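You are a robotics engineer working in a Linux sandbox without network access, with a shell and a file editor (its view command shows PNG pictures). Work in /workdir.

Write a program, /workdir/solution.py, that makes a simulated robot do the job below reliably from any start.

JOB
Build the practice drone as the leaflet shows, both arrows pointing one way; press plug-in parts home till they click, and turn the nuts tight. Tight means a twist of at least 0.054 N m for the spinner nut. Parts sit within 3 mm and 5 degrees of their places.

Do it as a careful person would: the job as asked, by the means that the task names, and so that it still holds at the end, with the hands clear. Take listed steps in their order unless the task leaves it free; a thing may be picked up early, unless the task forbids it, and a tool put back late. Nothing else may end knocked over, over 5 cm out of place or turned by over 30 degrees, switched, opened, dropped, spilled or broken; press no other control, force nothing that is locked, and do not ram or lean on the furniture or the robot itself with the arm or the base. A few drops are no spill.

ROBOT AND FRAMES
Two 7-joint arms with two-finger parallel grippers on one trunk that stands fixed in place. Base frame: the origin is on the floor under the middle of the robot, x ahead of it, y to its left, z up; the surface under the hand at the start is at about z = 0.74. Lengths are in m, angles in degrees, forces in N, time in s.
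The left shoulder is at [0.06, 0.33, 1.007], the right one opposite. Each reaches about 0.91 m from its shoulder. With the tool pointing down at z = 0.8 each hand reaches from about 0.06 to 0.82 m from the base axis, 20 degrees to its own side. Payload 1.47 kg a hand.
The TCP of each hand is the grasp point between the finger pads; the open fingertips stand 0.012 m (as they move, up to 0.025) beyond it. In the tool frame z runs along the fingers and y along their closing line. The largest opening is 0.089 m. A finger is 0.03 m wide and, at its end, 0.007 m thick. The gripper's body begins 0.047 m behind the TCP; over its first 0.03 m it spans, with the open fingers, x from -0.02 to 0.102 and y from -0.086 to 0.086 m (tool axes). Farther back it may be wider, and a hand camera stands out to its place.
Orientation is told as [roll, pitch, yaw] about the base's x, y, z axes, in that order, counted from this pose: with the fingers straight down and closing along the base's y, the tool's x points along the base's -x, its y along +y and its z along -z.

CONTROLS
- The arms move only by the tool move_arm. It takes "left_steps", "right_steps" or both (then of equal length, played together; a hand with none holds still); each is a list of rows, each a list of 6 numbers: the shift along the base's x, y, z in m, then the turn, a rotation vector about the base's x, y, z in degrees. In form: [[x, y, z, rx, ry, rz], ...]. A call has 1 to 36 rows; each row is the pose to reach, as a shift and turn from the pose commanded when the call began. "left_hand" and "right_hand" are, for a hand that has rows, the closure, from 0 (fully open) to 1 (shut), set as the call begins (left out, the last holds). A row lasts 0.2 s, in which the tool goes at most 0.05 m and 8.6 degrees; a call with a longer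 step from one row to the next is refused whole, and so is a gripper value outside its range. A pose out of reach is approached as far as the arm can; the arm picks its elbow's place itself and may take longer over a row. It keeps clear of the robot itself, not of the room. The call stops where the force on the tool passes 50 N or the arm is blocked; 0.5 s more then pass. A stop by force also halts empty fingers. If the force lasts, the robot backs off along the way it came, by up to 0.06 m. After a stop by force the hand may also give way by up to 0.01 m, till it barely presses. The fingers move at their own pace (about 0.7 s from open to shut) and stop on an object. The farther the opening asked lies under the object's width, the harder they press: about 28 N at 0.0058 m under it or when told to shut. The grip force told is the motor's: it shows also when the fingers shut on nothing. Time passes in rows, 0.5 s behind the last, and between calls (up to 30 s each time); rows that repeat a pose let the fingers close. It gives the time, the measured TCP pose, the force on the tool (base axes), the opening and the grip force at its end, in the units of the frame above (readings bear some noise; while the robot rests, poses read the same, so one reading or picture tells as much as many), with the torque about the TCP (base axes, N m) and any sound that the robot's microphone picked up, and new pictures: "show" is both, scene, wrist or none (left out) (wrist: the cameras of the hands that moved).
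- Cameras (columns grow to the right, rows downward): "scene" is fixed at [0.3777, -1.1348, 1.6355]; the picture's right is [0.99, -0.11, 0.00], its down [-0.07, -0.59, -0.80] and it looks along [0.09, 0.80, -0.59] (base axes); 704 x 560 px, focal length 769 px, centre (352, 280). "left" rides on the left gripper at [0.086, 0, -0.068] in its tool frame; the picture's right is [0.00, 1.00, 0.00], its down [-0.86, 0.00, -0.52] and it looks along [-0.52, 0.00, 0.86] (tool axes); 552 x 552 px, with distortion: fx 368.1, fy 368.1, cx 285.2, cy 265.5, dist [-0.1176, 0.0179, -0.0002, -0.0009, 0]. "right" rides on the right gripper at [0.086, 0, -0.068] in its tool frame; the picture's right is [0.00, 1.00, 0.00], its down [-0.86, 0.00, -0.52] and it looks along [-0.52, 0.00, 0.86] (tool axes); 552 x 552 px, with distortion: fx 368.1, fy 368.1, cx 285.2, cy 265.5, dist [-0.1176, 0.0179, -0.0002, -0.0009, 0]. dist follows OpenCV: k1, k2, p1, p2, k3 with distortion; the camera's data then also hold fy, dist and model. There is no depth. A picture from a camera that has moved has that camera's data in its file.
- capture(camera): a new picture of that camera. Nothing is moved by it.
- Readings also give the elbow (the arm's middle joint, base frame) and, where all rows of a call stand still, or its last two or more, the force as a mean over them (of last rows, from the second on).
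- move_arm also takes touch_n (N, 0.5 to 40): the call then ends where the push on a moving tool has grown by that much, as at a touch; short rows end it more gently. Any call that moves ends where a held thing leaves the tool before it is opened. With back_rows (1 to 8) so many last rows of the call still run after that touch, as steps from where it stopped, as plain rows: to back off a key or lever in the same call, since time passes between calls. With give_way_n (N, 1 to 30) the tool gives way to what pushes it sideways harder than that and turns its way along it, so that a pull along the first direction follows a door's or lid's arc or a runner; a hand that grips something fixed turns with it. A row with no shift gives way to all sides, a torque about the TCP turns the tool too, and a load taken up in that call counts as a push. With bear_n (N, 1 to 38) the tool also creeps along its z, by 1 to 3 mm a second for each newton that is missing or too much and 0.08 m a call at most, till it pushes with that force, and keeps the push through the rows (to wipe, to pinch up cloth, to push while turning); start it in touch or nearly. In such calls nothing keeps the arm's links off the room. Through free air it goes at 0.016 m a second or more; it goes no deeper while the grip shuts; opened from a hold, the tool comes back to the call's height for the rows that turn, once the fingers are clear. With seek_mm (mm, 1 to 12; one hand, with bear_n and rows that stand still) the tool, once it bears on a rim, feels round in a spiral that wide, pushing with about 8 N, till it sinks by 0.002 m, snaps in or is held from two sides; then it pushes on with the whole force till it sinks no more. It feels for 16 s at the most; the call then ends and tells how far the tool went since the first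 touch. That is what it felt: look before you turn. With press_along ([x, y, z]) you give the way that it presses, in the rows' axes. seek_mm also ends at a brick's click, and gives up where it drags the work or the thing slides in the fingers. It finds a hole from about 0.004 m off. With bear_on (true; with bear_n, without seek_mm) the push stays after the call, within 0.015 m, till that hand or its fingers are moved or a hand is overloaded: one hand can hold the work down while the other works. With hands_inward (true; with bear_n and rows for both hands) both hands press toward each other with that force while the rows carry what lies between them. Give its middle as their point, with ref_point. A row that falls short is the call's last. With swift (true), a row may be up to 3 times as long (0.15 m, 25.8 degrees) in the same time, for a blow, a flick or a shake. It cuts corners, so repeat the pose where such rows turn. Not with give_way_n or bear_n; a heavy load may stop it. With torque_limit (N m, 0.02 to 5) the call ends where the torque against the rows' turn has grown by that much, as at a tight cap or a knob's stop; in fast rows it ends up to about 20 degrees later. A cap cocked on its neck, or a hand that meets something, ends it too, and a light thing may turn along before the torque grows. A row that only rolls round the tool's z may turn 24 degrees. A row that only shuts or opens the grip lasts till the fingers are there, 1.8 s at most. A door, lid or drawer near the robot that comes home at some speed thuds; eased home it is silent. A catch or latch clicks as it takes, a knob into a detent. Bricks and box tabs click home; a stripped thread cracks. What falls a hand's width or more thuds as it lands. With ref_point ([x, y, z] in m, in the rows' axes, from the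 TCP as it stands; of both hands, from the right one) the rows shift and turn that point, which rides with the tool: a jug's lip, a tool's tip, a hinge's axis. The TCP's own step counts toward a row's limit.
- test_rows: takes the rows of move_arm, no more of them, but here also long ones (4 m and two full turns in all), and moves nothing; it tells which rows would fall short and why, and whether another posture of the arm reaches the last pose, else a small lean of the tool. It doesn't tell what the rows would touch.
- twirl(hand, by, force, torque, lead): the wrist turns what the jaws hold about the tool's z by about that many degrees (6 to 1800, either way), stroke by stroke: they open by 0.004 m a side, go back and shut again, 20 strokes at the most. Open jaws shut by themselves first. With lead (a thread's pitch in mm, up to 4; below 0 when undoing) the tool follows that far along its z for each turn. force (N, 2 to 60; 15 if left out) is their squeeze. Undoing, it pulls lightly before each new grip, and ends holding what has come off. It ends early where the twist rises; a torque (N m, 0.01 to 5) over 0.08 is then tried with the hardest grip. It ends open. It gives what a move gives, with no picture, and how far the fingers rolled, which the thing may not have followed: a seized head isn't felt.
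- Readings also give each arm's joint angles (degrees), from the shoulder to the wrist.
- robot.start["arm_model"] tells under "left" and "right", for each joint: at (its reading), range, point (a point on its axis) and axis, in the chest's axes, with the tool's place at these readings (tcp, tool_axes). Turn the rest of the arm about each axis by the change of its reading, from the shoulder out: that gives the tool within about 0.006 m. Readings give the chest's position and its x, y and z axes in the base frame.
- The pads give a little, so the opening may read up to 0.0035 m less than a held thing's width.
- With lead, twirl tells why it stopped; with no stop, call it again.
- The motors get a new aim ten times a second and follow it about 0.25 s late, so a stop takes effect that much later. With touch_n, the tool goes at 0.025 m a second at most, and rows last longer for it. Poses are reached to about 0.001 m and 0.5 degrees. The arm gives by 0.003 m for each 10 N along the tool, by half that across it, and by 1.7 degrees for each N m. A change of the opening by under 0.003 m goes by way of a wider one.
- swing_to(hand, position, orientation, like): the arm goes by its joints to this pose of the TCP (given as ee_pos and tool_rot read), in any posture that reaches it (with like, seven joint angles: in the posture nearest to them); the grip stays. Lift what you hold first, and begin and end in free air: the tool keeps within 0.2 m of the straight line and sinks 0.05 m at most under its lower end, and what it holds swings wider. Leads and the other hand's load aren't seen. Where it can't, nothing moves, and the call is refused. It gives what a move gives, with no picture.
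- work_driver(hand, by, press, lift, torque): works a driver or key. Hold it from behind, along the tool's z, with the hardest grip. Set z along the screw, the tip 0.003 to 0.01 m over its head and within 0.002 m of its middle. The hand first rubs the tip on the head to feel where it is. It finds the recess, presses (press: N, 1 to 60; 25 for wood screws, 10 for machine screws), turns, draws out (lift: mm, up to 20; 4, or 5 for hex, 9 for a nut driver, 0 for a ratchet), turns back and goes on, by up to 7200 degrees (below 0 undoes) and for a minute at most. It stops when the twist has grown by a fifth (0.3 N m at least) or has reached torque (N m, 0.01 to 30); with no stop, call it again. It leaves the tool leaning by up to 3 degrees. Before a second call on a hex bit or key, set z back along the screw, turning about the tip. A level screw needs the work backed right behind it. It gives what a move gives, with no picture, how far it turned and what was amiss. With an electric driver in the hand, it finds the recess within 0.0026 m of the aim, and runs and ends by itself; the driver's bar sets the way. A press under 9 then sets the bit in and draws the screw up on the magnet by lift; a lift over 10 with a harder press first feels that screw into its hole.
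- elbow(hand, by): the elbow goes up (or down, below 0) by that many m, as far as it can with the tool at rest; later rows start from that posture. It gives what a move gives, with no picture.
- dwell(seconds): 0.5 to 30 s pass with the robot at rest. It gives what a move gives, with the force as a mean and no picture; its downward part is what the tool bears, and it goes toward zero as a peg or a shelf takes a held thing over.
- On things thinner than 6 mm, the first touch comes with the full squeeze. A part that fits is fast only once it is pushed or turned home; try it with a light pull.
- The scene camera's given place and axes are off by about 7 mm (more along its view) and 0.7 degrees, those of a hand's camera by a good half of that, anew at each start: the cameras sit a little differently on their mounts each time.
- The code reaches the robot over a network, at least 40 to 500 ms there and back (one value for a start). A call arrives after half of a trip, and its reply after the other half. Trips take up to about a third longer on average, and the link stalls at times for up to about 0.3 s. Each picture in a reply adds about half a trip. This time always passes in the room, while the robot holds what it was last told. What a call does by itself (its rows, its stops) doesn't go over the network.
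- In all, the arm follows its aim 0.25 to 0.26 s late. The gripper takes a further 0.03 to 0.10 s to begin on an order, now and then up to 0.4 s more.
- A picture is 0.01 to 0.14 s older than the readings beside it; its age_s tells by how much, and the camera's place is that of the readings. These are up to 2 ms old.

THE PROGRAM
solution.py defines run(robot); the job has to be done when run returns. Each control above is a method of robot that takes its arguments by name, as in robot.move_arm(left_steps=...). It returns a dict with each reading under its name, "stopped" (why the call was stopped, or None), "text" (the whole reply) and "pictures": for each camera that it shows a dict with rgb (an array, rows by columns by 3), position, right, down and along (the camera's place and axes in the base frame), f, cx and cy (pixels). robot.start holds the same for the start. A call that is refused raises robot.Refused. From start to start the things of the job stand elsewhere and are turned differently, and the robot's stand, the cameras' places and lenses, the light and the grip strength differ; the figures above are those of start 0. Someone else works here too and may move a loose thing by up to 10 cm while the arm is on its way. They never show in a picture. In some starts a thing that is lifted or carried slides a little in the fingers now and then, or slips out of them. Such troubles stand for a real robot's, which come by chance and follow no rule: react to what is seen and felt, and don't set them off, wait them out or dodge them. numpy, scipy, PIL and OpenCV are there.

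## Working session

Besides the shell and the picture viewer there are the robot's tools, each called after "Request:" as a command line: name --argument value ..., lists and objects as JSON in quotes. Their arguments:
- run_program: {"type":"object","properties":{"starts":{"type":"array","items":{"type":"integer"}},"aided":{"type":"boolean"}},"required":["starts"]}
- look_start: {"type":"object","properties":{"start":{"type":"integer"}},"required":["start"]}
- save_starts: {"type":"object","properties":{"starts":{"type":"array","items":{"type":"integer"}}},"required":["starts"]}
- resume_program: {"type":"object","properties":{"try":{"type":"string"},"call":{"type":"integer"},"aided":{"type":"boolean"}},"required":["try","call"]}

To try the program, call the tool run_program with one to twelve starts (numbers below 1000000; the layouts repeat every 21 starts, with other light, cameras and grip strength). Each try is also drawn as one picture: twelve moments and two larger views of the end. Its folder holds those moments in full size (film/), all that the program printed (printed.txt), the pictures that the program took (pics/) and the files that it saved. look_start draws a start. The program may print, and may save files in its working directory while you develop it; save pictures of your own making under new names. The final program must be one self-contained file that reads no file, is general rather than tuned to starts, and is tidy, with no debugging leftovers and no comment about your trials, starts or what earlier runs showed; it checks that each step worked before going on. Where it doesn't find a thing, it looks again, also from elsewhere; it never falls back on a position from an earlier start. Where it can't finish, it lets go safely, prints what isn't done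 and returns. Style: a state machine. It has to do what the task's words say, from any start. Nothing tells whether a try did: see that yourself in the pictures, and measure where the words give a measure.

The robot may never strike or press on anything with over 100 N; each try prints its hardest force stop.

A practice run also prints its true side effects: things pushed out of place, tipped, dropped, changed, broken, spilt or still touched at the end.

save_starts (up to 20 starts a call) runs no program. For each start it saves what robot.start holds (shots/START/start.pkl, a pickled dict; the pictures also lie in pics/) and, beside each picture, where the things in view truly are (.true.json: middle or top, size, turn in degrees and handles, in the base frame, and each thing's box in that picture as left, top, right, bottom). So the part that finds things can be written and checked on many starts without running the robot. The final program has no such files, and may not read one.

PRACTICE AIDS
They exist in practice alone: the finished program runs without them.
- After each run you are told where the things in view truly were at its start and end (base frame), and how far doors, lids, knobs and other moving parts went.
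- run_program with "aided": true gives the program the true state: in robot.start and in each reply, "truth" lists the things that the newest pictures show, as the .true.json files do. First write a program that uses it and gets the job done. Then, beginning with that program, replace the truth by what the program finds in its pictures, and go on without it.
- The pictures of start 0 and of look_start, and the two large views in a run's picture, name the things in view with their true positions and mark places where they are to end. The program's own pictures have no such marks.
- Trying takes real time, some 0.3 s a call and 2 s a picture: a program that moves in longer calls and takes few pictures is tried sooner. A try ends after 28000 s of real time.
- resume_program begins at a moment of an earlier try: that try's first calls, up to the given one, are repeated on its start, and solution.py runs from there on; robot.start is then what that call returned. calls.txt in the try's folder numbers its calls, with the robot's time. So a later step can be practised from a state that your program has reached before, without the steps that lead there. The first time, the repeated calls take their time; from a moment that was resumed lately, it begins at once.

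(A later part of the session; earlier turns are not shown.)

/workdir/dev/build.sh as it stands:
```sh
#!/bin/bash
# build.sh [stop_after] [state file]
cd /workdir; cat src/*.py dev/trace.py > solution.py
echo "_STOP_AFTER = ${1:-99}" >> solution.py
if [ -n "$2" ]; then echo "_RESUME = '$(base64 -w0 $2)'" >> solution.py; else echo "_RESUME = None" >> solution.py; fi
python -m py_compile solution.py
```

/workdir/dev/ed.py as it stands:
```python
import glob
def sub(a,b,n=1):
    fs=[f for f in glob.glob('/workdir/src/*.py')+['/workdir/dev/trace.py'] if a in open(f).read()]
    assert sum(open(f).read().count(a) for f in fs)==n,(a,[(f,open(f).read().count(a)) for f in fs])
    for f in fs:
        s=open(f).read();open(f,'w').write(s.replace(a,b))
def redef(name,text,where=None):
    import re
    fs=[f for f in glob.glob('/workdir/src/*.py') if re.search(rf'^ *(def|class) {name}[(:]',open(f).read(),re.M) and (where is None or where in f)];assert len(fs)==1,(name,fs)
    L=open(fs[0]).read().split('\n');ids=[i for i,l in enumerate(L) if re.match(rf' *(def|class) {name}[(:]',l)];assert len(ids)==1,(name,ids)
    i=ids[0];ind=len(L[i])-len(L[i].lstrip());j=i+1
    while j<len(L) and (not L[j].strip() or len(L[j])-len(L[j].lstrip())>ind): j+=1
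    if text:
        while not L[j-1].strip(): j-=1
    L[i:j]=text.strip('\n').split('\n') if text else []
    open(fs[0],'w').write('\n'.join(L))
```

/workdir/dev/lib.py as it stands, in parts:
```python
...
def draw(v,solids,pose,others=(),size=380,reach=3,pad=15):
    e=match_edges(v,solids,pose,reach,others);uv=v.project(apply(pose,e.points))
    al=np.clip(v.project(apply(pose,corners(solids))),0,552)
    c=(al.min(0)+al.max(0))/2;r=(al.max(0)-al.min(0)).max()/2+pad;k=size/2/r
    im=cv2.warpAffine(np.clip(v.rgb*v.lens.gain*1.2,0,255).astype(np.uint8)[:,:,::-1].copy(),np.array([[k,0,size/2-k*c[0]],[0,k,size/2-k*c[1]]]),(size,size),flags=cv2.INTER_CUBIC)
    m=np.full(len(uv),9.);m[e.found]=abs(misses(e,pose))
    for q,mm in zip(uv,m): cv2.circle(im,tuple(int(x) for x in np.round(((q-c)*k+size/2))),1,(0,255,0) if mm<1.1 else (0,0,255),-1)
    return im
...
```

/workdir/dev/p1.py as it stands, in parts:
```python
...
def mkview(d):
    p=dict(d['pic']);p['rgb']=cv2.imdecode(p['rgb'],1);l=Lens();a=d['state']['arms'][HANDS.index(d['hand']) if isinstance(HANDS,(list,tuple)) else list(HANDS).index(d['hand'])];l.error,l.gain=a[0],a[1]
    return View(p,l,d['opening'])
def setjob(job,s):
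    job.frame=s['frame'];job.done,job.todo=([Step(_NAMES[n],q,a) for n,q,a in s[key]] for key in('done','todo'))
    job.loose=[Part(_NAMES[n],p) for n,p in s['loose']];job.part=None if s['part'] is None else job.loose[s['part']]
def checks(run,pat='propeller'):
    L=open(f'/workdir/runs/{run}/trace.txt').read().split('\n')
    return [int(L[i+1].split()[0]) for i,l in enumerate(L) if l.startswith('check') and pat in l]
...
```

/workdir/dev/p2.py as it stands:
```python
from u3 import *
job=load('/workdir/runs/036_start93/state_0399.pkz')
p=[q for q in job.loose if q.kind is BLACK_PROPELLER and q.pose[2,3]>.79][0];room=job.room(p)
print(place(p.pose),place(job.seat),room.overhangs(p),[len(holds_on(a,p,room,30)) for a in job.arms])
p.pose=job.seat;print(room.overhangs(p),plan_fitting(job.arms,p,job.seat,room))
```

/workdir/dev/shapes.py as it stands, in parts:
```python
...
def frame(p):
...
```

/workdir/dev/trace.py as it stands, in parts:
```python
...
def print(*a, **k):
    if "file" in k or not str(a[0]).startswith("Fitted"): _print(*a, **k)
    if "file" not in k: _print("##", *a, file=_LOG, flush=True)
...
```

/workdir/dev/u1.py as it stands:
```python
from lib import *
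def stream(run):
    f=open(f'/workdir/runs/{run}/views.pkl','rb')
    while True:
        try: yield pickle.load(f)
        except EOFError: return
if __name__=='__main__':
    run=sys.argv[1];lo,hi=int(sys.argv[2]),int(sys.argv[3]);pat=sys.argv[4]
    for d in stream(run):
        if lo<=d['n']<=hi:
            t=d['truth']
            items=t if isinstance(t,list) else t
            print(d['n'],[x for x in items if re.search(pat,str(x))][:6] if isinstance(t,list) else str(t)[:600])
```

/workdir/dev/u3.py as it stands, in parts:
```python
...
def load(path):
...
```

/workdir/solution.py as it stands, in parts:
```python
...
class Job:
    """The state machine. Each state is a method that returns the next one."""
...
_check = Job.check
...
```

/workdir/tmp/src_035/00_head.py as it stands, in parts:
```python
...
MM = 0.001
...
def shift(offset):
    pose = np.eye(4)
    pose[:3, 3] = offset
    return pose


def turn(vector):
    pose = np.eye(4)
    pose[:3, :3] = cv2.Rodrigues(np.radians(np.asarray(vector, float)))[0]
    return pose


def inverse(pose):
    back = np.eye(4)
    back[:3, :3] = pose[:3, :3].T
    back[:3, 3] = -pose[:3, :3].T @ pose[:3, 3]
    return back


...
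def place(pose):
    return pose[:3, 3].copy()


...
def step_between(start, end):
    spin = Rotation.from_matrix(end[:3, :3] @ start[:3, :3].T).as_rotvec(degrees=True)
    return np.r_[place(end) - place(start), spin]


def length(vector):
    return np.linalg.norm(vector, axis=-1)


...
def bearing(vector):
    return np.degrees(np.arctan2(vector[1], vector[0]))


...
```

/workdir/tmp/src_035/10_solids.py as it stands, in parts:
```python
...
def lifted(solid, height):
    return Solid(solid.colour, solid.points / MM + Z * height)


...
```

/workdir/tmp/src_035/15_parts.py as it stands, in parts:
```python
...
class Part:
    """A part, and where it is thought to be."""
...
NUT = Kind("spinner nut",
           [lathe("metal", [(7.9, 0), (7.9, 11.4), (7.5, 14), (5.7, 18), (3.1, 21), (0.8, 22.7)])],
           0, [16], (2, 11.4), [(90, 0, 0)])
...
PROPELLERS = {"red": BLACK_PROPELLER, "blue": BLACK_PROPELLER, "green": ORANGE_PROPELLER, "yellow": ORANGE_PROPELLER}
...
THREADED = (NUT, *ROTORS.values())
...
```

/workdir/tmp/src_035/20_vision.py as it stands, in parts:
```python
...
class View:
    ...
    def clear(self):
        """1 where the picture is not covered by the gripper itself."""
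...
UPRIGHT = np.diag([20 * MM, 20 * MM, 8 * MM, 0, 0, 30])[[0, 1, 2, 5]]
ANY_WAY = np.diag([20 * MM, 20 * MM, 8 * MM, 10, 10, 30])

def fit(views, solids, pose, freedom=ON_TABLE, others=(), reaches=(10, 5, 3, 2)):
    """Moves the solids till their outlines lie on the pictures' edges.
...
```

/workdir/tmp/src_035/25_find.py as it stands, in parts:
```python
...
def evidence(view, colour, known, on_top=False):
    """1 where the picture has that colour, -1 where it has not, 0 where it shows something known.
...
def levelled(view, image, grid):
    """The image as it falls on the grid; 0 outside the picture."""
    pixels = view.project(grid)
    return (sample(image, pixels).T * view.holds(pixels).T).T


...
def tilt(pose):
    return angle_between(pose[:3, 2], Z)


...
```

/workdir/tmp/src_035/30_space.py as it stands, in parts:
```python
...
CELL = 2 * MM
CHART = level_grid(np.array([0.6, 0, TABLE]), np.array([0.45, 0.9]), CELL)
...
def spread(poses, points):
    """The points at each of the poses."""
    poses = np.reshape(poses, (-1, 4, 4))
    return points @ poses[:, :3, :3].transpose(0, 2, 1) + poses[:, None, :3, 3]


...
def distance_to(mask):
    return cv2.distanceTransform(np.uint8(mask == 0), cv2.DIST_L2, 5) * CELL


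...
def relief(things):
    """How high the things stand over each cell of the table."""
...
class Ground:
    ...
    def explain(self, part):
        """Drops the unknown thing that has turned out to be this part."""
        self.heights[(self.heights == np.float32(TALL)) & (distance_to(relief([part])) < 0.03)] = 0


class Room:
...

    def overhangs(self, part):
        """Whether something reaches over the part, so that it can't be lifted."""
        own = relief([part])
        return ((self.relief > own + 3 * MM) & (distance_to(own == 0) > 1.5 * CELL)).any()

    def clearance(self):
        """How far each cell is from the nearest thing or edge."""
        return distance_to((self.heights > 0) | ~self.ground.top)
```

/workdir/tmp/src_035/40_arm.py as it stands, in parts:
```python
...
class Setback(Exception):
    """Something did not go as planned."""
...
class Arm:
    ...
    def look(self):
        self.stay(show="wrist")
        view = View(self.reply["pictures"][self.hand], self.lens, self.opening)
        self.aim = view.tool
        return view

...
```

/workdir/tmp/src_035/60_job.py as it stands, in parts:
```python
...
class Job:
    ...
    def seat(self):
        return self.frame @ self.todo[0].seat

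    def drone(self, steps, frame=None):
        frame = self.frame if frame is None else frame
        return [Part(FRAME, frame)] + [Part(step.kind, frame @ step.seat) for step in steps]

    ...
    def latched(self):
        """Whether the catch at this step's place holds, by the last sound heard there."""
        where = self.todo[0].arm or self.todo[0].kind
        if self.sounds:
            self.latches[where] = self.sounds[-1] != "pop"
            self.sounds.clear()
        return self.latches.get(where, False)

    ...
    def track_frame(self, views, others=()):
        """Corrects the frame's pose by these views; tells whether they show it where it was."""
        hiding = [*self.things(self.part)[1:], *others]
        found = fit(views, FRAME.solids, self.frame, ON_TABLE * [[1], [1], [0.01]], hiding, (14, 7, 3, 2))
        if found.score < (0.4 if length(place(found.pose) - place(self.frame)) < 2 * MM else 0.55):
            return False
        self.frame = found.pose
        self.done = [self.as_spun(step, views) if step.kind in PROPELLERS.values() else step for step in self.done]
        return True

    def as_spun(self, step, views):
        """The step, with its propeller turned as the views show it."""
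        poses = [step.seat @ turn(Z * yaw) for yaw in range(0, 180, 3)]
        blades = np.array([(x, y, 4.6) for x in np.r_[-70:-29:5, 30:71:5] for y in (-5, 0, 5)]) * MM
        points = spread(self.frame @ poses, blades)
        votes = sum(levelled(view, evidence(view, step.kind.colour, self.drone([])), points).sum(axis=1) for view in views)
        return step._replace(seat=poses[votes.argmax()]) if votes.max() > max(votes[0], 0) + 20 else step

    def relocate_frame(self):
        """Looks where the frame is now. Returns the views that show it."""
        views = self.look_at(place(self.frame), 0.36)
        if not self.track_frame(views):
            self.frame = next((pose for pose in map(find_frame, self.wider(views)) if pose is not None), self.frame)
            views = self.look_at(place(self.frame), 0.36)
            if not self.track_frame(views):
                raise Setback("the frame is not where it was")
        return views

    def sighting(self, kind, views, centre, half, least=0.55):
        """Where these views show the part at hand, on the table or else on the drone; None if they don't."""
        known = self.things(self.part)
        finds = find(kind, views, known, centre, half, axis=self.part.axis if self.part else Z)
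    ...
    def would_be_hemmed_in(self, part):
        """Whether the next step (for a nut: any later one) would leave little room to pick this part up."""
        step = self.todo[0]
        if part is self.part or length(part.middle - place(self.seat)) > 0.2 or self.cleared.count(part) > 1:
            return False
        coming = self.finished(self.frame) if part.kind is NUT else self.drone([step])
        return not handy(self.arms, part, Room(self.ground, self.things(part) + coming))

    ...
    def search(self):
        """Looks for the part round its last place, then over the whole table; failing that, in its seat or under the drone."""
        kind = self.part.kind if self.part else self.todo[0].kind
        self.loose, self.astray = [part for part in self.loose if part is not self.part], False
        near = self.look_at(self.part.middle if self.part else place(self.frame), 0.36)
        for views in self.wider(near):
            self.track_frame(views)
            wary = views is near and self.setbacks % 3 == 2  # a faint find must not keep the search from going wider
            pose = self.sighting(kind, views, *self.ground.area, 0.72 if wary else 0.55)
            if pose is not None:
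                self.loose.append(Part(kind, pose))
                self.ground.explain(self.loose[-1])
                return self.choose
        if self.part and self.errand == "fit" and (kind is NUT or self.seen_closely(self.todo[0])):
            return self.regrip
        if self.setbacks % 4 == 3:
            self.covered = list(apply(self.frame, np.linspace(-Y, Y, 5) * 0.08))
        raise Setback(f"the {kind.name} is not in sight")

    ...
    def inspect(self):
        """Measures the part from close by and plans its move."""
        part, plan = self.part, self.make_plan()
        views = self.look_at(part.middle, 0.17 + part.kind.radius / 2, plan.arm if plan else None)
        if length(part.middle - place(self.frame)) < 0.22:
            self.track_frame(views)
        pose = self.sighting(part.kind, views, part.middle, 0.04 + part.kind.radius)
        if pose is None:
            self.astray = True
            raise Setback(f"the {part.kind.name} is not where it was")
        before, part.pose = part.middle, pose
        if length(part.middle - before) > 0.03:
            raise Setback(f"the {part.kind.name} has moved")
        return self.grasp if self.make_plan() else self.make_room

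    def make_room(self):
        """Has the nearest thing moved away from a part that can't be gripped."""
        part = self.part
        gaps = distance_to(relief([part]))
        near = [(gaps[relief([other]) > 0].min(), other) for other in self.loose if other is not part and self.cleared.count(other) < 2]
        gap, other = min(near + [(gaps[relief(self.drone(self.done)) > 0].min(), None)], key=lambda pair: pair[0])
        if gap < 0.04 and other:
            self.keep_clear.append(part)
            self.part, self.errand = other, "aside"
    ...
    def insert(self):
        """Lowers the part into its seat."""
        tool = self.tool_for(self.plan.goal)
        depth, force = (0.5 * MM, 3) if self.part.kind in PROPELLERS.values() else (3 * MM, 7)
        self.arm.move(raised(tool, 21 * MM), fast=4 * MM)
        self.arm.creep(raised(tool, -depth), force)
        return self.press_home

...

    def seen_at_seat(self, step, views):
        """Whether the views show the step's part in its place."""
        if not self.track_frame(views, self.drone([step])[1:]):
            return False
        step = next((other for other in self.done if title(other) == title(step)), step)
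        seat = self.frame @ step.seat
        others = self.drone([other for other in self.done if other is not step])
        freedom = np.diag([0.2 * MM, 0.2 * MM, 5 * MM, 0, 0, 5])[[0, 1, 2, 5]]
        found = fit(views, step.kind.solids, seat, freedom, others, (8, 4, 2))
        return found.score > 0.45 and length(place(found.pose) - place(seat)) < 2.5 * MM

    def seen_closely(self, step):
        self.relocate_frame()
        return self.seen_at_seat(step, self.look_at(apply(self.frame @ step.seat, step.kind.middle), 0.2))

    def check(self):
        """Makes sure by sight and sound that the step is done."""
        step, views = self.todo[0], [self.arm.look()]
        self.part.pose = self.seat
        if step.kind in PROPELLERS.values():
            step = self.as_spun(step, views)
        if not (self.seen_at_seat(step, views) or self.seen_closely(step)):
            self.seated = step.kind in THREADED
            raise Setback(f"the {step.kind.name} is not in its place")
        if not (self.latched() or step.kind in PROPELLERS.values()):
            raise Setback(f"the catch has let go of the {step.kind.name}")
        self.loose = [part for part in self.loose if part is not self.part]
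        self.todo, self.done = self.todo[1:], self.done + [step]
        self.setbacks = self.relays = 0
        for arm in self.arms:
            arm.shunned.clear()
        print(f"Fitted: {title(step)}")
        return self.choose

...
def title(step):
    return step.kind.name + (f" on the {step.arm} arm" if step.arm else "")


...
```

```bash
cd /workdir/dev && cat > /tmp/e.py <<'E'
import sys;sys.path.insert(0,'/workdir/dev')
from ed import *
sub('''        self.done = [self.as_spun(step, views) if step.kind in PROPELLERS.values() else step for step in self.done]
''','''        self.done = [self.as_spun(step, views) for step in self.done]
''')
redef('as_spun','''
    def as_spun(self, step, views):
        """The step, with its propeller, if it has one, turned as the views show it."""
        if step.kind not in PROPELLERS.values():
            return step
        poses = [step.seat @ turn(Z * yaw) for yaw in range(0, 180, 3)]
        blades = np.array([(x, y, 4.6) for x in np.r_[-70:-29:5, 30:71:5] for y in (-5, 0, 5)]) * MM
        points = spread(self.frame @ poses, blades)
        votes = sum(levelled(view, evidence(view, step.kind.colour, self.drone([])), points).sum(axis=1) for view in views)
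        turned = step._replace(seat=poses[votes.argmax()])
        if votes.max() > max(votes[0], 0) + 20:
            return turned
        if votes.max() > votes[0] + 10:  # blades that shine get few votes: their outline decides
            found = self.fit_in_seat(turned, views)
            return turned if found.count > 80 and found.score > 0.55 else step
        return step

    def fit_in_seat(self, step, views):
        others = self.drone([other for other in self.done if title(other) != title(step)])
        return fit(views, step.kind.solids, self.frame @ step.seat, IN_SEAT, others, (8, 4, 2))
''')
sub('''ANY_WAY = np.diag(''','''IN_SEAT = np.diag([0.2 * MM, 0.2 * MM, 5 * MM, 0, 0, 5])[[0, 1, 2, 5]]
ANY_WAY = np.diag(''')
redef('seen_at_seat','''
    def seen_at_seat(self, step, views):
        """The step as the views show it, if they show its part in its place; else None."""
        if not self.track_frame(views, self.drone([step])[1:]):
            return None
        step = next((other for other in self.done if title(other) == title(step)), None) or self.as_spun(step, views)
        found = self.fit_in_seat(step, views)
        return step if found.score > 0.45 and length(place(found.pose) - place(self.frame @ step.seat)) < 2.5 * MM else None
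''')
redef('check','''
    def check(self):
        """Makes sure by sight and sound that the step is done."""
        kind, self.part.pose = self.part.kind, self.seat
        step = self.seen_at_seat(self.todo[0], [self.arm.look()]) or self.seen_closely(self.todo[0])
        if not step:
            self.seated = kind in THREADED
            raise Setback(f"the {kind.name} is not in its place")
        if not (self.latched() or kind in PROPELLERS.values()):
            raise Setback(f"the catch has let go of the {kind.name}")
        self.loose = [part for part in self.loose if part is not self.part]
        self.todo, self.done = self.todo[1:], self.done + [step]
        self.setbacks = self.relays = 0
        for arm in self.arms:
            arm.shunned.clear()
        print(f"Fitted: {title(step)}")
        return self.choose
''')
sub('''            if pose is not None:
                self.loose.append(Part(kind, pose))
                self.ground.explain(self.loose[-1])
                return self.choose
        if self.part and self.errand == "fit" and (kind is NUT or self.seen_closely(self.todo[0])):
            return self.regrip
''','''            if pose is None:
                continue
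            self.loose.append(Part(kind, pose))
            self.ground.explain(self.loose[-1])
            if kind is not step.kind or tilt(pose) > 10 or length(place(pose) - place(self.seat)) > 4 * MM:
                return self.choose
            if kind in PROPELLERS.values():
                yaw = bearing((inverse(self.frame) @ pose)[:3, 0])
                self.todo[0] = step._replace(seat=shift(place(step.seat)) @ turn(Z * yaw))
            self.part, self.errand = self.loose[-1], "fit"
            return self.regrip
        seen = self.part and self.errand == "fit" and (step if kind is NUT else self.seen_closely(step))
        if seen:
            self.todo[0] = seen
            return self.regrip
''')
sub('''        kind = self.part.kind if self.part else self.todo[0].kind
        self.loose, self.astray''','''        step = self.todo[0]
        kind = self.part.kind if self.part else step.kind
        self.loose, self.astray''')
redef('overhangs','''
    def overhangs(self, part):
        """Whether something reaches over the part, so that it can't be lifted. A shaft through a propeller's hub doesn't."""
        own = relief([part])
        bore = length((CHART - place(part.pose))[..., :2]) < 8 * MM * (part.kind in PROPELLERS.values())
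        return ((self.relief > own + 3 * MM) & (distance_to(own == 0) > 1.5 * CELL) & ~bore).any()
''')
E
python /tmp/e.py && python p2.py | cut -c1-200 | head -3; grep -n "CELL\b.*=\|^CHART" ../src/30_space.py | head; cat > p3.py <<'E'
from p1 import *
# every propeller check view, with the expected yaw set off by several angles: is the right one found?
import collections
C=collections.Counter()
for run in sys.argv[1:]:
    ns=checks(run);job=load(sorted(glob.glob(f'/workdir/runs/{run}/state_*'))[0])
    for d in stream(run):
        if d['n'] in ns:
            v=mkview(d);o=''
            for off in 0,8,16,-25,70:
                setjob(job,d['state']);step=job.todo[0];s=step._replace(seat=step.seat@turn(Z*off))
                r=job.seen_at_seat(s,[v]);e=r and (bearing((inverse(step.seat)@r.seat)[:3,0])+90)%180-90
                C[step.kind.colour,off,'none' if r is None else 'ok' if abs(e)<9 else 'wrong']+=1
                if r is None or abs(e)>9: o+=f' {off}:{e}'
            if o: print(run,d['n'],step.kind.colour,o)
        if ns and d['n']>max(ns): break
print(sorted(C.items()))
E
python p3.py $(cd ../runs; ls -d 036* 030* 029*) | tail -30
```

```text
[0.67112437 0.12636416 0.802     ] [0.67191076 0.12494505 0.8005    ] False [47, 0]
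False Plan(cost=np.float64(8.302743246888465), arm=<lib.Arm object at 0x7f86ca907cb0>, grip=Grip(cost=np.float64(7.751371623444239), lean=0, width=np.float64(0.016), pose=array([[ 1.        ,  0.     
       [ 0.        , -1.        , -0.        ,  0.        ],
3:CELL = 2 * MM
4:CHART = level_grid(np.array([0.6, 0, TABLE]), np.array([0.45, 0.9]), CELL)
029_start65 548 black  8:None 16:None -25:None 70:None
030_start77 352 black  70:None
036_start93 374 black  0:None 8:None 16:None -25:None 70:None
[(('black', -25, 'none'), 2), (('black', -25, 'ok'), 43), (('black', 0, 'none'), 1), (('black', 0, 'ok'), 44), (('black', 8, 'none'), 2), (('black', 8, 'ok'), 43), (('black', 16, 'none'), 2), (('black', 16, 'ok'), 43), (('black', 70, 'none'), 3), (('black', 70, 'ok'), 42), (('orange', -25, 'ok'), 44), (('orange', 0, 'ok'), 44), (('orange', 8, 'ok'), 44), (('orange', 16, 'ok'), 44), (('orange', 70, 'ok'), 44)]
```

```bash
cd /workdir/dev && cat > p4.py <<'E'
from p1 import *
ims=[]
for run,groups in ('036_start93',[(374,),(381,384),(376,379)]),('029_start65',[(548,)]),('030_start77',[(352,)]):
  job=load(sorted(glob.glob(f'/workdir/runs/{run}/state_*'))[0])
  D={d['n']:d for d in stream(run) if any(d['n'] in g for g in groups)}
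  for g in groups:
    vs=[mkview(D[n]) for n in g];setjob(job,D[g[-1]]['state']);step=job.todo[0]
    ok=job.track_frame(vs,job.drone([step])[1:])
    poses = [step.seat @ turn(Z * yaw) for yaw in range(0, 180, 3)]
    blades = np.array([(x, y, 4.6) for x in np.r_[-70:-29:5, 30:71:5] for y in (-5, 0, 5)]) * MM
    points = spread(job.frame @ poses, blades)
    votes = sum(levelled(v, evidence(v, step.kind.colour, job.drone([])), points).sum(axis=1) for v in vs)
    t=step._replace(seat=poses[votes.argmax()]);f=job.fit_in_seat(t,vs)
    print(run,g,ok,votes[0],votes.max(),votes.argmax()*3,f.score,f.count,step_between(job.frame@t.seat,f.pose).round(4),job.seen_at_seat(step,vs) is not None)
    ims+=[draw(vs[0],step.kind.solids,f.pose),cv2.resize(cv2.cvtColor(np.uint8(127+127*evidence(vs[0],'black',job.drone([]))),cv2.COLOR_GRAY2BGR),(380,380))]
cv2.imwrite('/workdir/tmp/p.png',np.vstack([np.hstack(ims[0::2]),np.hstack(ims[1::2])]))
E
python p4.py
```

```text
036_start93 (374,) True -41.16504 21.695312 15 0.8541666666666666 144 [-0.0004 -0.     -0.0031  0.      0.      1.6019] False
036_start93 (381, 384) True -85.28125 63.03125 18 0.9036544850498339 301 [-0.0005 -0.0003 -0.0014  0.      0.     -1.383 ] True
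036_start93 (376, 379) True -54.414062 73.365234 18 0.8695652173913043 184 [-0.0003 -0.0004 -0.0008  0.      0.     -1.3732] True
029_start65 (548,) True 16.1875 24.0 78 0.225130890052356 191 [ 0.0001  0.0009 -0.0018  0.      0.      0.1031] True
030_start77 (352,) True 26.476562 26.476562 0 0.9659090909090909 176 [-0.0001  0.0002 -0.0003  0.      0.      0.1974] True
```

View /workdir/tmp/p.png

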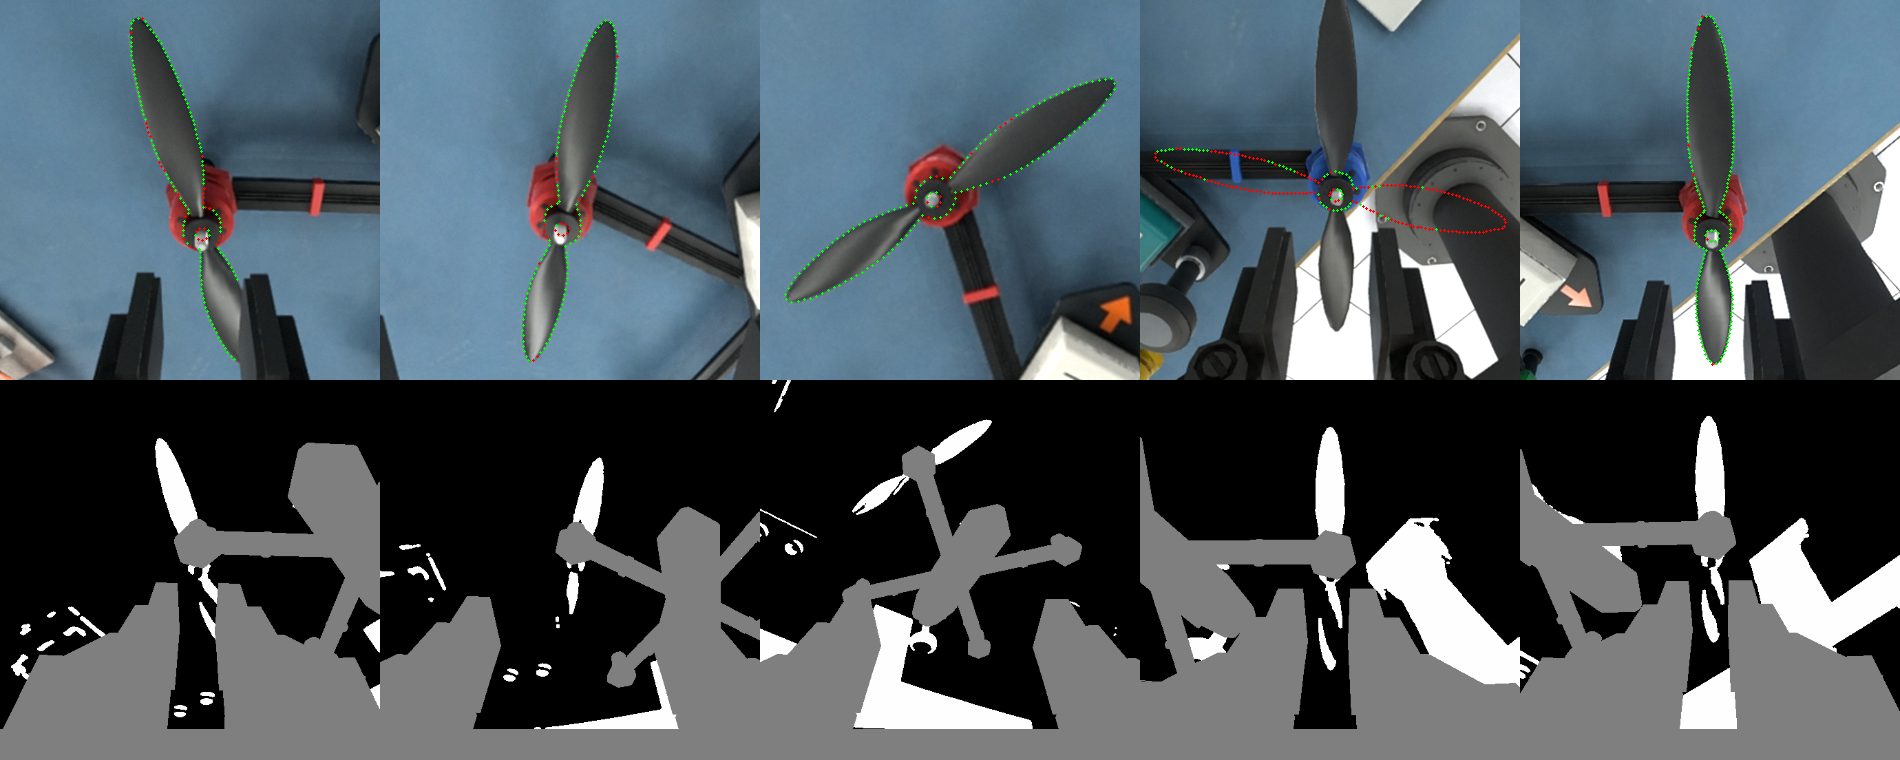

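```bash
cd /workdir/dev && cat > /tmp/e.py <<'E'
import sys;sys.path.insert(0,'/workdir/dev')
from ed import *
redef('as_spun','''
    def as_spun(self, step, views):
        """The step, with its propeller, if it has one, turned as the views show it: colours suggest, the outline decides."""
        if step.kind not in PROPELLERS.values():
            return step
        poses = [step.seat @ turn(Z * yaw) for yaw in range(0, 180, 3)]
        blades = np.array([(x, y, 4.6) for x in np.r_[-70:-29:5, 30:71:5] for y in (-5, 0, 5)]) * MM
        points = spread(self.frame @ poses, blades)
        votes = sum(levelled(view, evidence(view, step.kind.colour, self.drone([])), points).sum(axis=1) for view in views)
        options, least = [step], max(votes[0] + 10, 5)
        while len(options) < 4 and votes.max() > least:
            options.append(step._replace(seat=poses[votes.argmax()]))
            votes[(votes.argmax() + np.arange(-5, 6)) % len(votes)] = 0

        def merit(option):
            found = self.fit_in_seat(option, views)
            return (found.score - 0.35) * found.count

        return max(options, key=merit) if len(options) > 1 else step
''')
E
python /tmp/e.py; cat > p5.py <<'E'
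from p1 import *
# replay all views from the first propeller on; compare the tracked yaws with the recorded ones at the end
for run in sys.argv[1:]:
    job=load(sorted(glob.glob(f'/workdir/runs/{run}/state_*'))[0]);mine={};o='';t=0;n=0;bad=0
    for d in stream(run):
        setjob(job,d['state']);props=[s for s in job.done if s.kind in PROPELLERS.values()]
        if not props: continue
        for s in props: mine.setdefault(s.arm,s)
        es=[round((bearing((inverse(s.seat)@mine[s.arm].seat)[:3,0])+90)%180-90) for s in props]
        if max(map(abs,es))>9: o+=f" {d['n']}:{es}"
        v=mkview(d);job.done=[mine[s.arm] if s.kind in PROPELLERS.values() else s for s in job.done]
        t0=time.time();job.track_frame([v]);t+=time.time()-t0;n+=1
        mine={s.arm:s for s in job.done if s.kind in PROPELLERS.values()}
    print(run,f'{t/max(n,1):.2f}s',{a:round((bearing((job.frame@s.seat)[:3,0])+90)%180-90) for a,s in mine.items()},o[:250])
E
(python p3.py $(cd ../runs; ls -d 036* 030* 029*) | tail -8) & python p5.py $(cd ../runs; ls -d 036* 029*) | tail -30; wait
```

```text
029_start65 548 black  70:None
030_start77 352 black  70:None
036_start93 374 black  0:None 8:None 16:None -25:None 70:None
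[(('black', -25, 'none'), 1), (('black', -25, 'ok'), 44), (('black', 0, 'none'), 1), (('black', 0, 'ok'), 44), (('black', 8, 'none'), 1), (('black', 8, 'ok'), 44), (('black', 16, 'none'), 1), (('black', 16, 'ok'), 44), (('black', 70, 'none'), 3), (('black', 70, 'ok'), 42), (('orange', -25, 'ok'), 44), (('orange', 0, 'ok'), 44), (('orange', 8, 'ok'), 44), (('orange', 16, 'ok'), 44), (('orange', 70, 'ok'), 44)]
029_start63 0.16s {'red': 26, 'blue': 56, 'green': -40, 'yellow': -46} 
029_start64 0.15s {'red': -83, 'blue': -89, 'green': 1, 'yellow': 16}  571:[0, -39, 0, 0] 574:[0, -39, 0, 0]
029_start65 0.16s {'red': -49, 'blue': -49, 'green': 2, 'yellow': 32} 
029_start72 0.15s {'red': -47, 'blue': 10, 'green': 13, 'yellow': 43}  938:[0, 0, 12, 0]
029_start74 0.17s {'red': -48, 'blue': -45, 'green': 33, 'yellow': 0} 
029_start80 0.17s {'red': -1, 'blue': 44, 'green': -58, 'yellow': -49} 
029_start90 0.15s {'red': 33, 'blue': -6, 'green': 66, 'yellow': -51}  656:[0, 0, -69, 0]
029_start94 0.13s {'red': -49, 'blue': -43, 'green': 17, 'yellow': 32} 
036_start76 0.14s {'red': 53, 'blue': 59, 'green': -25, 'yellow': -34} 
036_start81 0.14s {'red': -66, 'blue': -66, 'green': 21, 'yellow': 24} 
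036_start82 0.16s {'red': 2, 'blue': -22, 'green': -58, 'yellow': -88} 
036_start83 0.15s {'red': 19, 'blue': 19, 'green': -71, 'yellow': -65} 
036_start86 0.16s {'red': -49, 'blue': -40, 'green': -58, 'yellow': 53}  874:[-9, 0, 72, 3]
036_start89 0.17s {'red': 38, 'blue': 26, 'green': -52, 'yellow': -46} 
036_start91 0.12s {'red': -56, 'blue': -65, 'green': 19, 'yellow': 34} 
036_start93 0.00s {} 
```

```bash
cd /workdir && cat dev/drop.py; cat > dev/deny.py <<'E'
import random as _rnd
_DENIED = set(); _check = Job.check
def _deny(self):
    t = title(self.todo[0])
    if t not in _DENIED:
        _DENIED.add(t)
        if _rnd.random() < (.5 if not self.todo[0].arm or "prop" in t else .2):
            self.part.pose = self.seat; self.seated = self.part.kind in THREADED
            raise Setback("FORCED denial of " + t)
    return _check(self)
Job.check = _deny
E
dev/build.sh; cat dev/drop.py dev/deny.py >> solution.py; echo "_P_DROP = .15" >> solution.py; python -m py_compile solution.py
```

```text
# ---- deliberate drops (development only)
_RNG = [None]; _DROPPED = set(); _ARMED = [False]
_follow = Arm.follow
def _dropping_follow(self, poses, **k):
    if _ARMED[0] and length((place(poses[-1]) - place(poses[0]))[:2]) > .05:
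        _ARMED[0] = False; job = _JOB[0]; _DROPPED.add(title(job.todo[0]))
        far = np.array([length((place(p) - place(poses[-1]))[:2]) for p in poses])
        i = int(np.argmin(abs(far - _RNG[0].uniform(0, min(far[0], .22)))))
        i = max(i, 1); _follow(self, poses[:i]); _follow(self, poses[i:i + 1] * 2, opening=self.opening + 8 * MM)
        self.stay(3, opening=0); self.look()
        _log("## DROP", title(job.todo[0]), _p(self.pose))
        print("D", job.part.kind.name, end=": "); _PEND[0] = True
        return "dropped"
    return _follow(self, poses, **k)
Arm.follow = _dropping_follow
_PEND = [False]
_carry = Job.carry
def _carry2(self):
    _RNG[0] = _RNG[0] or np.random.default_rng(int(self.frame[0, 3] * 1e7))
    _ARMED[0] = self.direct and title(self.todo[0]) not in _DROPPED and self.part.kind not in ROTORS.values() and _RNG[0].random() < (_P_DROP if len(self.done) > 7 or len(self.done) < 2 else .15)
    try: return _carry(self)
    finally: _ARMED[0] = False
Job.carry = _carry2
def print(*a, **k):
    if "file" in k: return _print(*a, **k)
    _print("##", *a, file=_LOG, flush=True); t = str(a[0])
    if t.startswith("Fitted"):
        if _PEND[0]: _print("ok")
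        _PEND[0] = False
    elif t.startswith("Trying"):
        if "dropped" not in t: _print(t.split()[-1][:6], end=" ")
    else: _print(*a, **k)
def _abandon(self, reason, real=Job.abandon):
    step = self.todo[0] if self.todo else None
    _print("FAIL", _N[0]); _log("## FAIL", reason); _PEND[0] = False
    if step is None or _N[0] > 1500: return
    self.held = None; self.arm.stay(3, opening=OPEN); self.arm.park()
    self.todo = [s for s in self.todo[1:] if not (step.arm and s.arm == step.arm)]; self.setbacks = self.relays = 0; self.covered = []
    self.survey = lambda: self.choose; self.run()
Job.abandon = _abandon
MOST_SETBACKS = 7
_final = Job.final_check
def _final2(self):
    nuts = [s for s in self.done if s.kind is NUT]
    if nuts and "rotor" not in _DROPPED:
        _DROPPED.add("rotor"); step = nuts[_RNG[0].integers(len(nuts))]; seat = self.frame @ step.seat
        room = Room(self.ground, self.drone([s for s in self.done if s is not step]))
        _, arm, grip, goal = plan_fitting(self.arms, Part(NUT, seat), seat, room); self.use(arm)
        arm.travel(raised(goal @ grip.pose, CLEAR), self.room(), opening=.028); arm.look(); self.take_hold(raised(goal @ grip.pose, .002), .016)
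        arm.rise(.012); out = apply(turn(Z * _RNG[0].uniform(-90, 90)), unit((place(seat) - place(self.frame)) * [1, 1, 0]))
        with contextlib.suppress(Setback): arm.move(shift(out * .022) @ arm.aim)
        arm.stay(3, opening=.05); arm.rise(.08); arm.park(); print("D rotor", step.arm, end=": "); _PEND[0] = True
    return _final(self)
Job.final_check = _final2
_let_go = Job.let_go
def _let_go2(self, width):
    if _sys._getframe(1).f_code.co_name == "press_home" and self.part.kind not in PROPELLERS.values() and _RNG[0].random() < .15:
        self.arm.move(raised(self.arm.pose, .0015)); self.arm.stay(2); print("TUG", self.part.kind.name, self.sounds, end=": "); _PEND[0] = True
    return _let_go(self, width)
Job.let_go = _let_go2
```

Request:
run_program --starts '[21,30,26,38]' --aided true

```text
start 21: the program ran to its end; ended at 296 s after 125 calls; force stops 0; side effects: none; picture: runs/037_start21/film.png
truly, at the start (base frame, m): practice drone frame middle [0.551, 0.032, 0.761], turned 179.0 degrees; black propeller middle [0.612, 0.5, 0.761], turned 15.0 degrees; orange propeller middle [0.639, 0.395, 0.761], turned 15.0 degrees; black propeller middle [0.626, 0.448, 0.761], turned 15.0 degrees; orange propeller middle [0.653, 0.343, 0.761], turned 15.0 degrees; red motor middle [0.35, 0.47, 0.763], turned -163.0 degrees; green motor middle [0.46, 0.542, 0.763], turned -59.0 degrees; blue motor middle [0.602, 0.261, 0.763], turned -10.0 degrees; yellow motor middle [0.399, 0.606, 0.763], turned -96.0 degrees; spinner nut middle [0.392, -0.101, 0.751], turned 153.0 degrees; spinner nut middle [0.401, 0.048, 0.751], turned -93.0 degrees; spinner nut middle [0.365, -0.371, 0.751], turned -77.0 degrees; spinner nut middle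 [0.475, -0.283, 0.759], turned 132.0 degrees; flight controller middle [0.409, -0.439, 0.749], turned -69.0 degrees; white canopy middle [0.736, -0.418, 0.753], turned -136.0 degrees; flight battery middle [0.604, -0.191, 0.752], turned 95.0 degrees
truly, at the end (base frame, m): practice drone frame middle [0.551, 0.031, 0.761], turned 179.0 degrees; black propeller middle [0.612, 0.5, 0.761], turned 15.0 degrees; orange propeller middle [0.639, 0.395, 0.761], turned 15.0 degrees; black propeller middle [0.626, 0.448, 0.761], turned 15.0 degrees; orange propeller middle [0.653, 0.343, 0.761], turned 15.0 degrees; red motor middle [0.35, 0.47, 0.763], turned -163.0 degrees; green motor middle [0.46, 0.542, 0.763], turned -59.0 degrees; blue motor middle [0.602, 0.261, 0.763], turned -10.0 degrees; yellow motor middle [0.399, 0.606, 0.763], turned -96.0 degrees; spinner nut middle [0.392, -0.101, 0.751], turned 153.0 degrees; spinner nut middle [0.401, 0.048, 0.751], turned -93.0 degrees; spinner nut middle [0.365, -0.371, 0.751], turned -77.0 degrees; spinner nut middle [0.475, -0.283, 0.759], turned 132.0 degrees; flight controller middle [0.551, -0.016, 0.78], turned 179.0 degrees; white canopy middle [0.736, -0.418, 0.753], turned -136.0 degrees; flight battery middle [0.604, -0.191, 0.752], turned 95.0 degrees
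moved moved TUG flight controller []: Traceback (most recent call last):
  File "solution.py", line 2235, in run
    try: job.run()
         ~~~~~~~^^
  File "solution.py", line 1502, in run
    state = state()
  File "solution.py", line 2318, in _deny
    return _check(self)
  File "solution.py", line 2244, in _checked
    r = _check(self); _truth(self, "check"); return r
  File "solution.py", line 2244, in _checked
    r = _check(self); _truth(self, "check"); return r
  File "solution.py", line 2244, in _checked
    r = _check(self); _truth(self, "check"); return r
  [Previous line repeated 991 more times]
RecursionError: maximum recursion depth exceeded

done 0/16 sim 295.6 real 342

start 30: the program ran to its end; ended at 393 s after 160 calls; force stops 0; side effects: none; picture: runs/037_start30/film.png
truly, at the start (base frame, m): practice drone frame middle [0.66, 0.1, 0.761], turned -90.0 degrees; black propeller middle [0.712, 0.487, 0.761], turned -10.0 degrees; orange propeller middle [0.692, 0.381, 0.761], turned -10.0 degrees; black propeller middle [0.702, 0.434, 0.761], turned -10.0 degrees; orange propeller middle [0.682, 0.328, 0.761], turned -10.0 degrees; red motor middle [0.495, 0.217, 0.771], turned 174.0 degrees; green motor middle [0.607, 0.615, 0.763], turned 173.0 degrees; blue motor middle [0.539, 0.552, 0.763], turned 86.0 degrees; yellow motor middle [0.598, 0.261, 0.763], turned 67.0 degrees; spinner nut middle [0.746, -0.075, 0.751], turned 84.0 degrees; spinner nut middle [0.665, -0.384, 0.751], turned -159.0 degrees; spinner nut middle [0.694, -0.19, 0.751], turned 87.0 degrees; spinner nut middle [0.594, -0.076, 0.751], turned 112.0 degrees; flight controller middle [0.813, -0.188, 0.749], turned -19.0 degrees; white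 canopy middle [0.769, -0.271, 0.753], turned 9.0 degrees; flight battery middle [0.737, -0.37, 0.752], turned -33.0 degrees
truly, at the end (base frame, m): practice drone frame middle [0.66, 0.1, 0.761], turned -90.0 degrees; black propeller middle [0.712, 0.487, 0.761], turned -10.0 degrees; orange propeller middle [0.692, 0.381, 0.761], turned -10.0 degrees; black propeller middle [0.702, 0.434, 0.761], turned -10.0 degrees; orange propeller middle [0.682, 0.328, 0.761], turned -10.0 degrees; green motor middle [0.607, 0.615, 0.763], turned 173.0 degrees; blue motor middle [0.539, 0.552, 0.763], turned 86.0 degrees; yellow motor middle [0.598, 0.261, 0.763], turned 67.0 degrees; spinner nut middle [0.746, -0.075, 0.751], turned 84.0 degrees; spinner nut middle [0.665, -0.384, 0.751], turned -159.0 degrees; spinner nut middle [0.694, -0.19, 0.751], turned 87.0 degrees; spinner nut middle [0.594, -0.076, 0.751], turned 112.0 degrees; flight controller middle [0.707, 0.1, 0.78], turned -90.0 degrees; white canopy middle [0.769, -0.271, 0.753], turned 9.0 degrees; flight battery middle [0.737, -0.37, 0.752], turned -33.0 degrees; antenna mast middle [0.574, -0.39, 0.77], turned -162.0 degrees
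D flight controller: Traceback (most recent call last):
  File "solution.py", line 2235, in run
    try: job.run()
         ~~~~~~~^^
  File "solution.py", line 1502, in run
    state = state()
  File "solution.py", line 2318, in _deny
    return _check(self)
  File "solution.py", line 2244, in _checked
    r = _check(self); _truth(self, "check"); return r
  File "solution.py", line 2244, in _checked
    r = _check(self); _truth(self, "check"); return r
  File "solution.py", line 2244, in _checked
    r = _check(self); _truth(self, "check"); return r
  [Previous line repeated 991 more times]
RecursionError: maximum recursion depth exceeded

done 0/16 sim 392.7 real 394

start 26: the program ran to its end; ended at 197 s after 84 calls; force stops 0; side effects: none; picture: runs/037_start26/film.png
truly, at the start (base frame, m): practice drone frame middle [0.6, 0.149, 0.761], turned -171.0 degrees; black propeller middle [0.627, 0.497, 0.761], turned 2.0 degrees; orange propeller middle [0.631, 0.389, 0.761], turned 2.0 degrees; black propeller middle [0.629, 0.443, 0.761], turned 2.0 degrees; orange propeller middle [0.633, 0.336, 0.761], turned 2.0 degrees; red motor middle [0.532, 0.569, 0.763], turned -11.0 degrees; green motor middle [0.545, 0.631, 0.763], turned -123.0 degrees; blue motor middle [0.413, 0.176, 0.763], turned -8.0 degrees; yellow motor middle [0.508, 0.446, 0.763], turned 180.0 degrees; spinner nut middle [0.652, -0.286, 0.751], turned 110.0 degrees; spinner nut middle [0.416, -0.019, 0.751], turned -16.0 degrees; spinner nut middle [0.423, -0.36, 0.751], turned -21.0 degrees; spinner nut middle [0.478, -0.193, 0.759], turned 163.0 degrees; flight controller middle [0.393, 0.055, 0.749], turned -103.0 degrees; white canopy middle [0.659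, -0.121, 0.753], turned 135.0 degrees; flight battery middle [0.603, -0.352, 0.752], turned -123.0 degrees
truly, at the end (base frame, m): practice drone frame middle [0.599, 0.149, 0.761], turned -171.0 degrees; black propeller middle [0.627, 0.497, 0.761], turned 2.0 degrees; orange propeller middle [0.631, 0.389, 0.761], turned 2.0 degrees; black propeller middle [0.629, 0.443, 0.761], turned 2.0 degrees; orange propeller middle [0.633, 0.336, 0.761], turned 2.0 degrees; red motor middle [0.532, 0.569, 0.763], turned -11.0 degrees; green motor middle [0.545, 0.631, 0.763], turned -123.0 degrees; blue motor middle [0.413, 0.176, 0.763], turned -8.0 degrees; yellow motor middle [0.508, 0.446, 0.763], turned 180.0 degrees; spinner nut middle [0.652, -0.286, 0.751], turned 110.0 degrees; spinner nut middle [0.416, -0.019, 0.751], turned -16.0 degrees; spinner nut middle [0.423, -0.36, 0.751], turned -21.0 degrees; spinner nut middle [0.478, -0.193, 0.759], turned 163.0 degrees; flight controller middle [0.606, 0.103, 0.78], turned -172.0 degrees; white canopy middle [0.659, -0.121, 0.753], turned 135.0 degrees; flight battery middle [0.603, -0.352, 0.752], turned -123.0 degrees
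Traceback (most recent call last):
  File "solution.py", line 2235, in run
    try: job.run()
         ~~~~~~~^^
  File "solution.py", line 1502, in run
    state = state()
  File "solution.py", line 2318, in _deny
    return _check(self)
  File "solution.py", line 2244, in _checked
    r = _check(self); _truth(self, "check"); return r
  File "solution.py", line 2244, in _checked
    r = _check(self); _truth(self, "check"); return r
  File "solution.py", line 2244, in _checked
    r = _check(self); _truth(self, "check"); return r
RecursionError: maximum recursion depth exceeded

done 0/16 sim 197.0 real 274

start 38: the program ran to its end; ended at 208 s after 86 calls; force stops 0; side effects: none; picture: runs/037_start38/film.png
truly, at the start (base frame, m): practice drone frame middle [0.647, -0.017, 0.761], turned 176.0 degrees; black propeller middle [0.616, 0.344, 0.761], turned 12.0 degrees; orange propeller middle [0.639, 0.239, 0.761], turned 12.0 degrees; black propeller middle [0.628, 0.291, 0.761], turned 12.0 degrees; orange propeller middle [0.65, 0.186, 0.761], turned 12.0 degrees; red motor middle [0.431, 0.428, 0.763], turned 61.0 degrees; green motor middle [0.613, 0.437, 0.763], turned 36.0 degrees; blue motor middle [0.472, 0.272, 0.772], turned -145.0 degrees; yellow motor middle [0.478, -0.007, 0.763], turned 154.0 degrees; spinner nut middle [0.557, -0.342, 0.759], turned -59.0 degrees; spinner nut middle [0.479, -0.13, 0.751], turned 18.0 degrees; spinner nut middle [0.456, -0.17, 0.751], turned -59.0 degrees; spinner nut middle [0.509, -0.569, 0.751], turned 141.0 degrees; flight controller middle [0.603, -0.387, 0.749], turned 138.0 degrees; white canopy middle [0.748, -0.487, 0.753], turned 94.0 degrees; flight battery middle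 [0.741, -0.374, 0.752], turned 146.0 degrees
truly, at the end (base frame, m): practice drone frame middle [0.647, -0.017, 0.761], turned 175.0 degrees; black propeller middle [0.616, 0.344, 0.761], turned 12.0 degrees; orange propeller middle [0.639, 0.239, 0.761], turned 12.0 degrees; black propeller middle [0.628, 0.291, 0.761], turned 12.0 degrees; orange propeller middle [0.65, 0.186, 0.761], turned 12.0 degrees; yellow motor middle [0.478, -0.007, 0.763], turned 154.0 degrees; spinner nut middle [0.557, -0.342, 0.759], turned -59.0 degrees; spinner nut middle [0.479, -0.13, 0.751], turned 18.0 degrees; spinner nut middle [0.456, -0.17, 0.751], turned -59.0 degrees; spinner nut middle [0.509, -0.569, 0.751], turned 141.0 degrees; flight controller middle [0.644, -0.064, 0.78], turned 175.0 degrees; white canopy middle [0.748, -0.487, 0.753], turned 94.0 degrees; flight battery middle [0.741, -0.374, 0.752], turned 146.0 degrees; antenna mast middle [0.704, -0.218, 0.77], turned 25.0 degrees; small parts holder middle [0.524, -0.337, 0.75], turned -104.0 degrees; practice drone leaflet middle [0.974, 0.017, 0.873], turned -89.0 degrees
Traceback (most recent call last):
  File "solution.py", line 2235, in run
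    try: job.run()
         ~~~~~~~^^
  File "solution.py", line 1502, in run
    state = state()
  File "solution.py", line 2318, in _deny
    return _check(self)
  File "solution.py", line 2244, in _checked
    r = _check(self); _truth(self, "check"); return r
  File "solution.py", line 2244, in _checked
    r = _check(self); _truth(self, "check"); return r
  File "solution.py", line 2244, in _checked
    r = _check(self); _truth(self, "check"); return r
RecursionError: maximum recursion depth exceeded

done 0/16 sim 207.4 real 293
```

```bash
cd /workdir && sed -i 's/_check\b/_undenied/g' dev/deny.py && cat dev/deny.py | grep -n undenied; dev/build.sh; cat dev/drop.py dev/deny.py >> solution.py; printf "_P_DROP = .15\nMOST_SETBACKS = 12\n" >> solution.py; python -m py_compile solution.py; grep -c "_deny\b" solution.py
```

```text
2:_DENIED = set(); _undenied = Job.check
10:    return _undenied(self)
2
```

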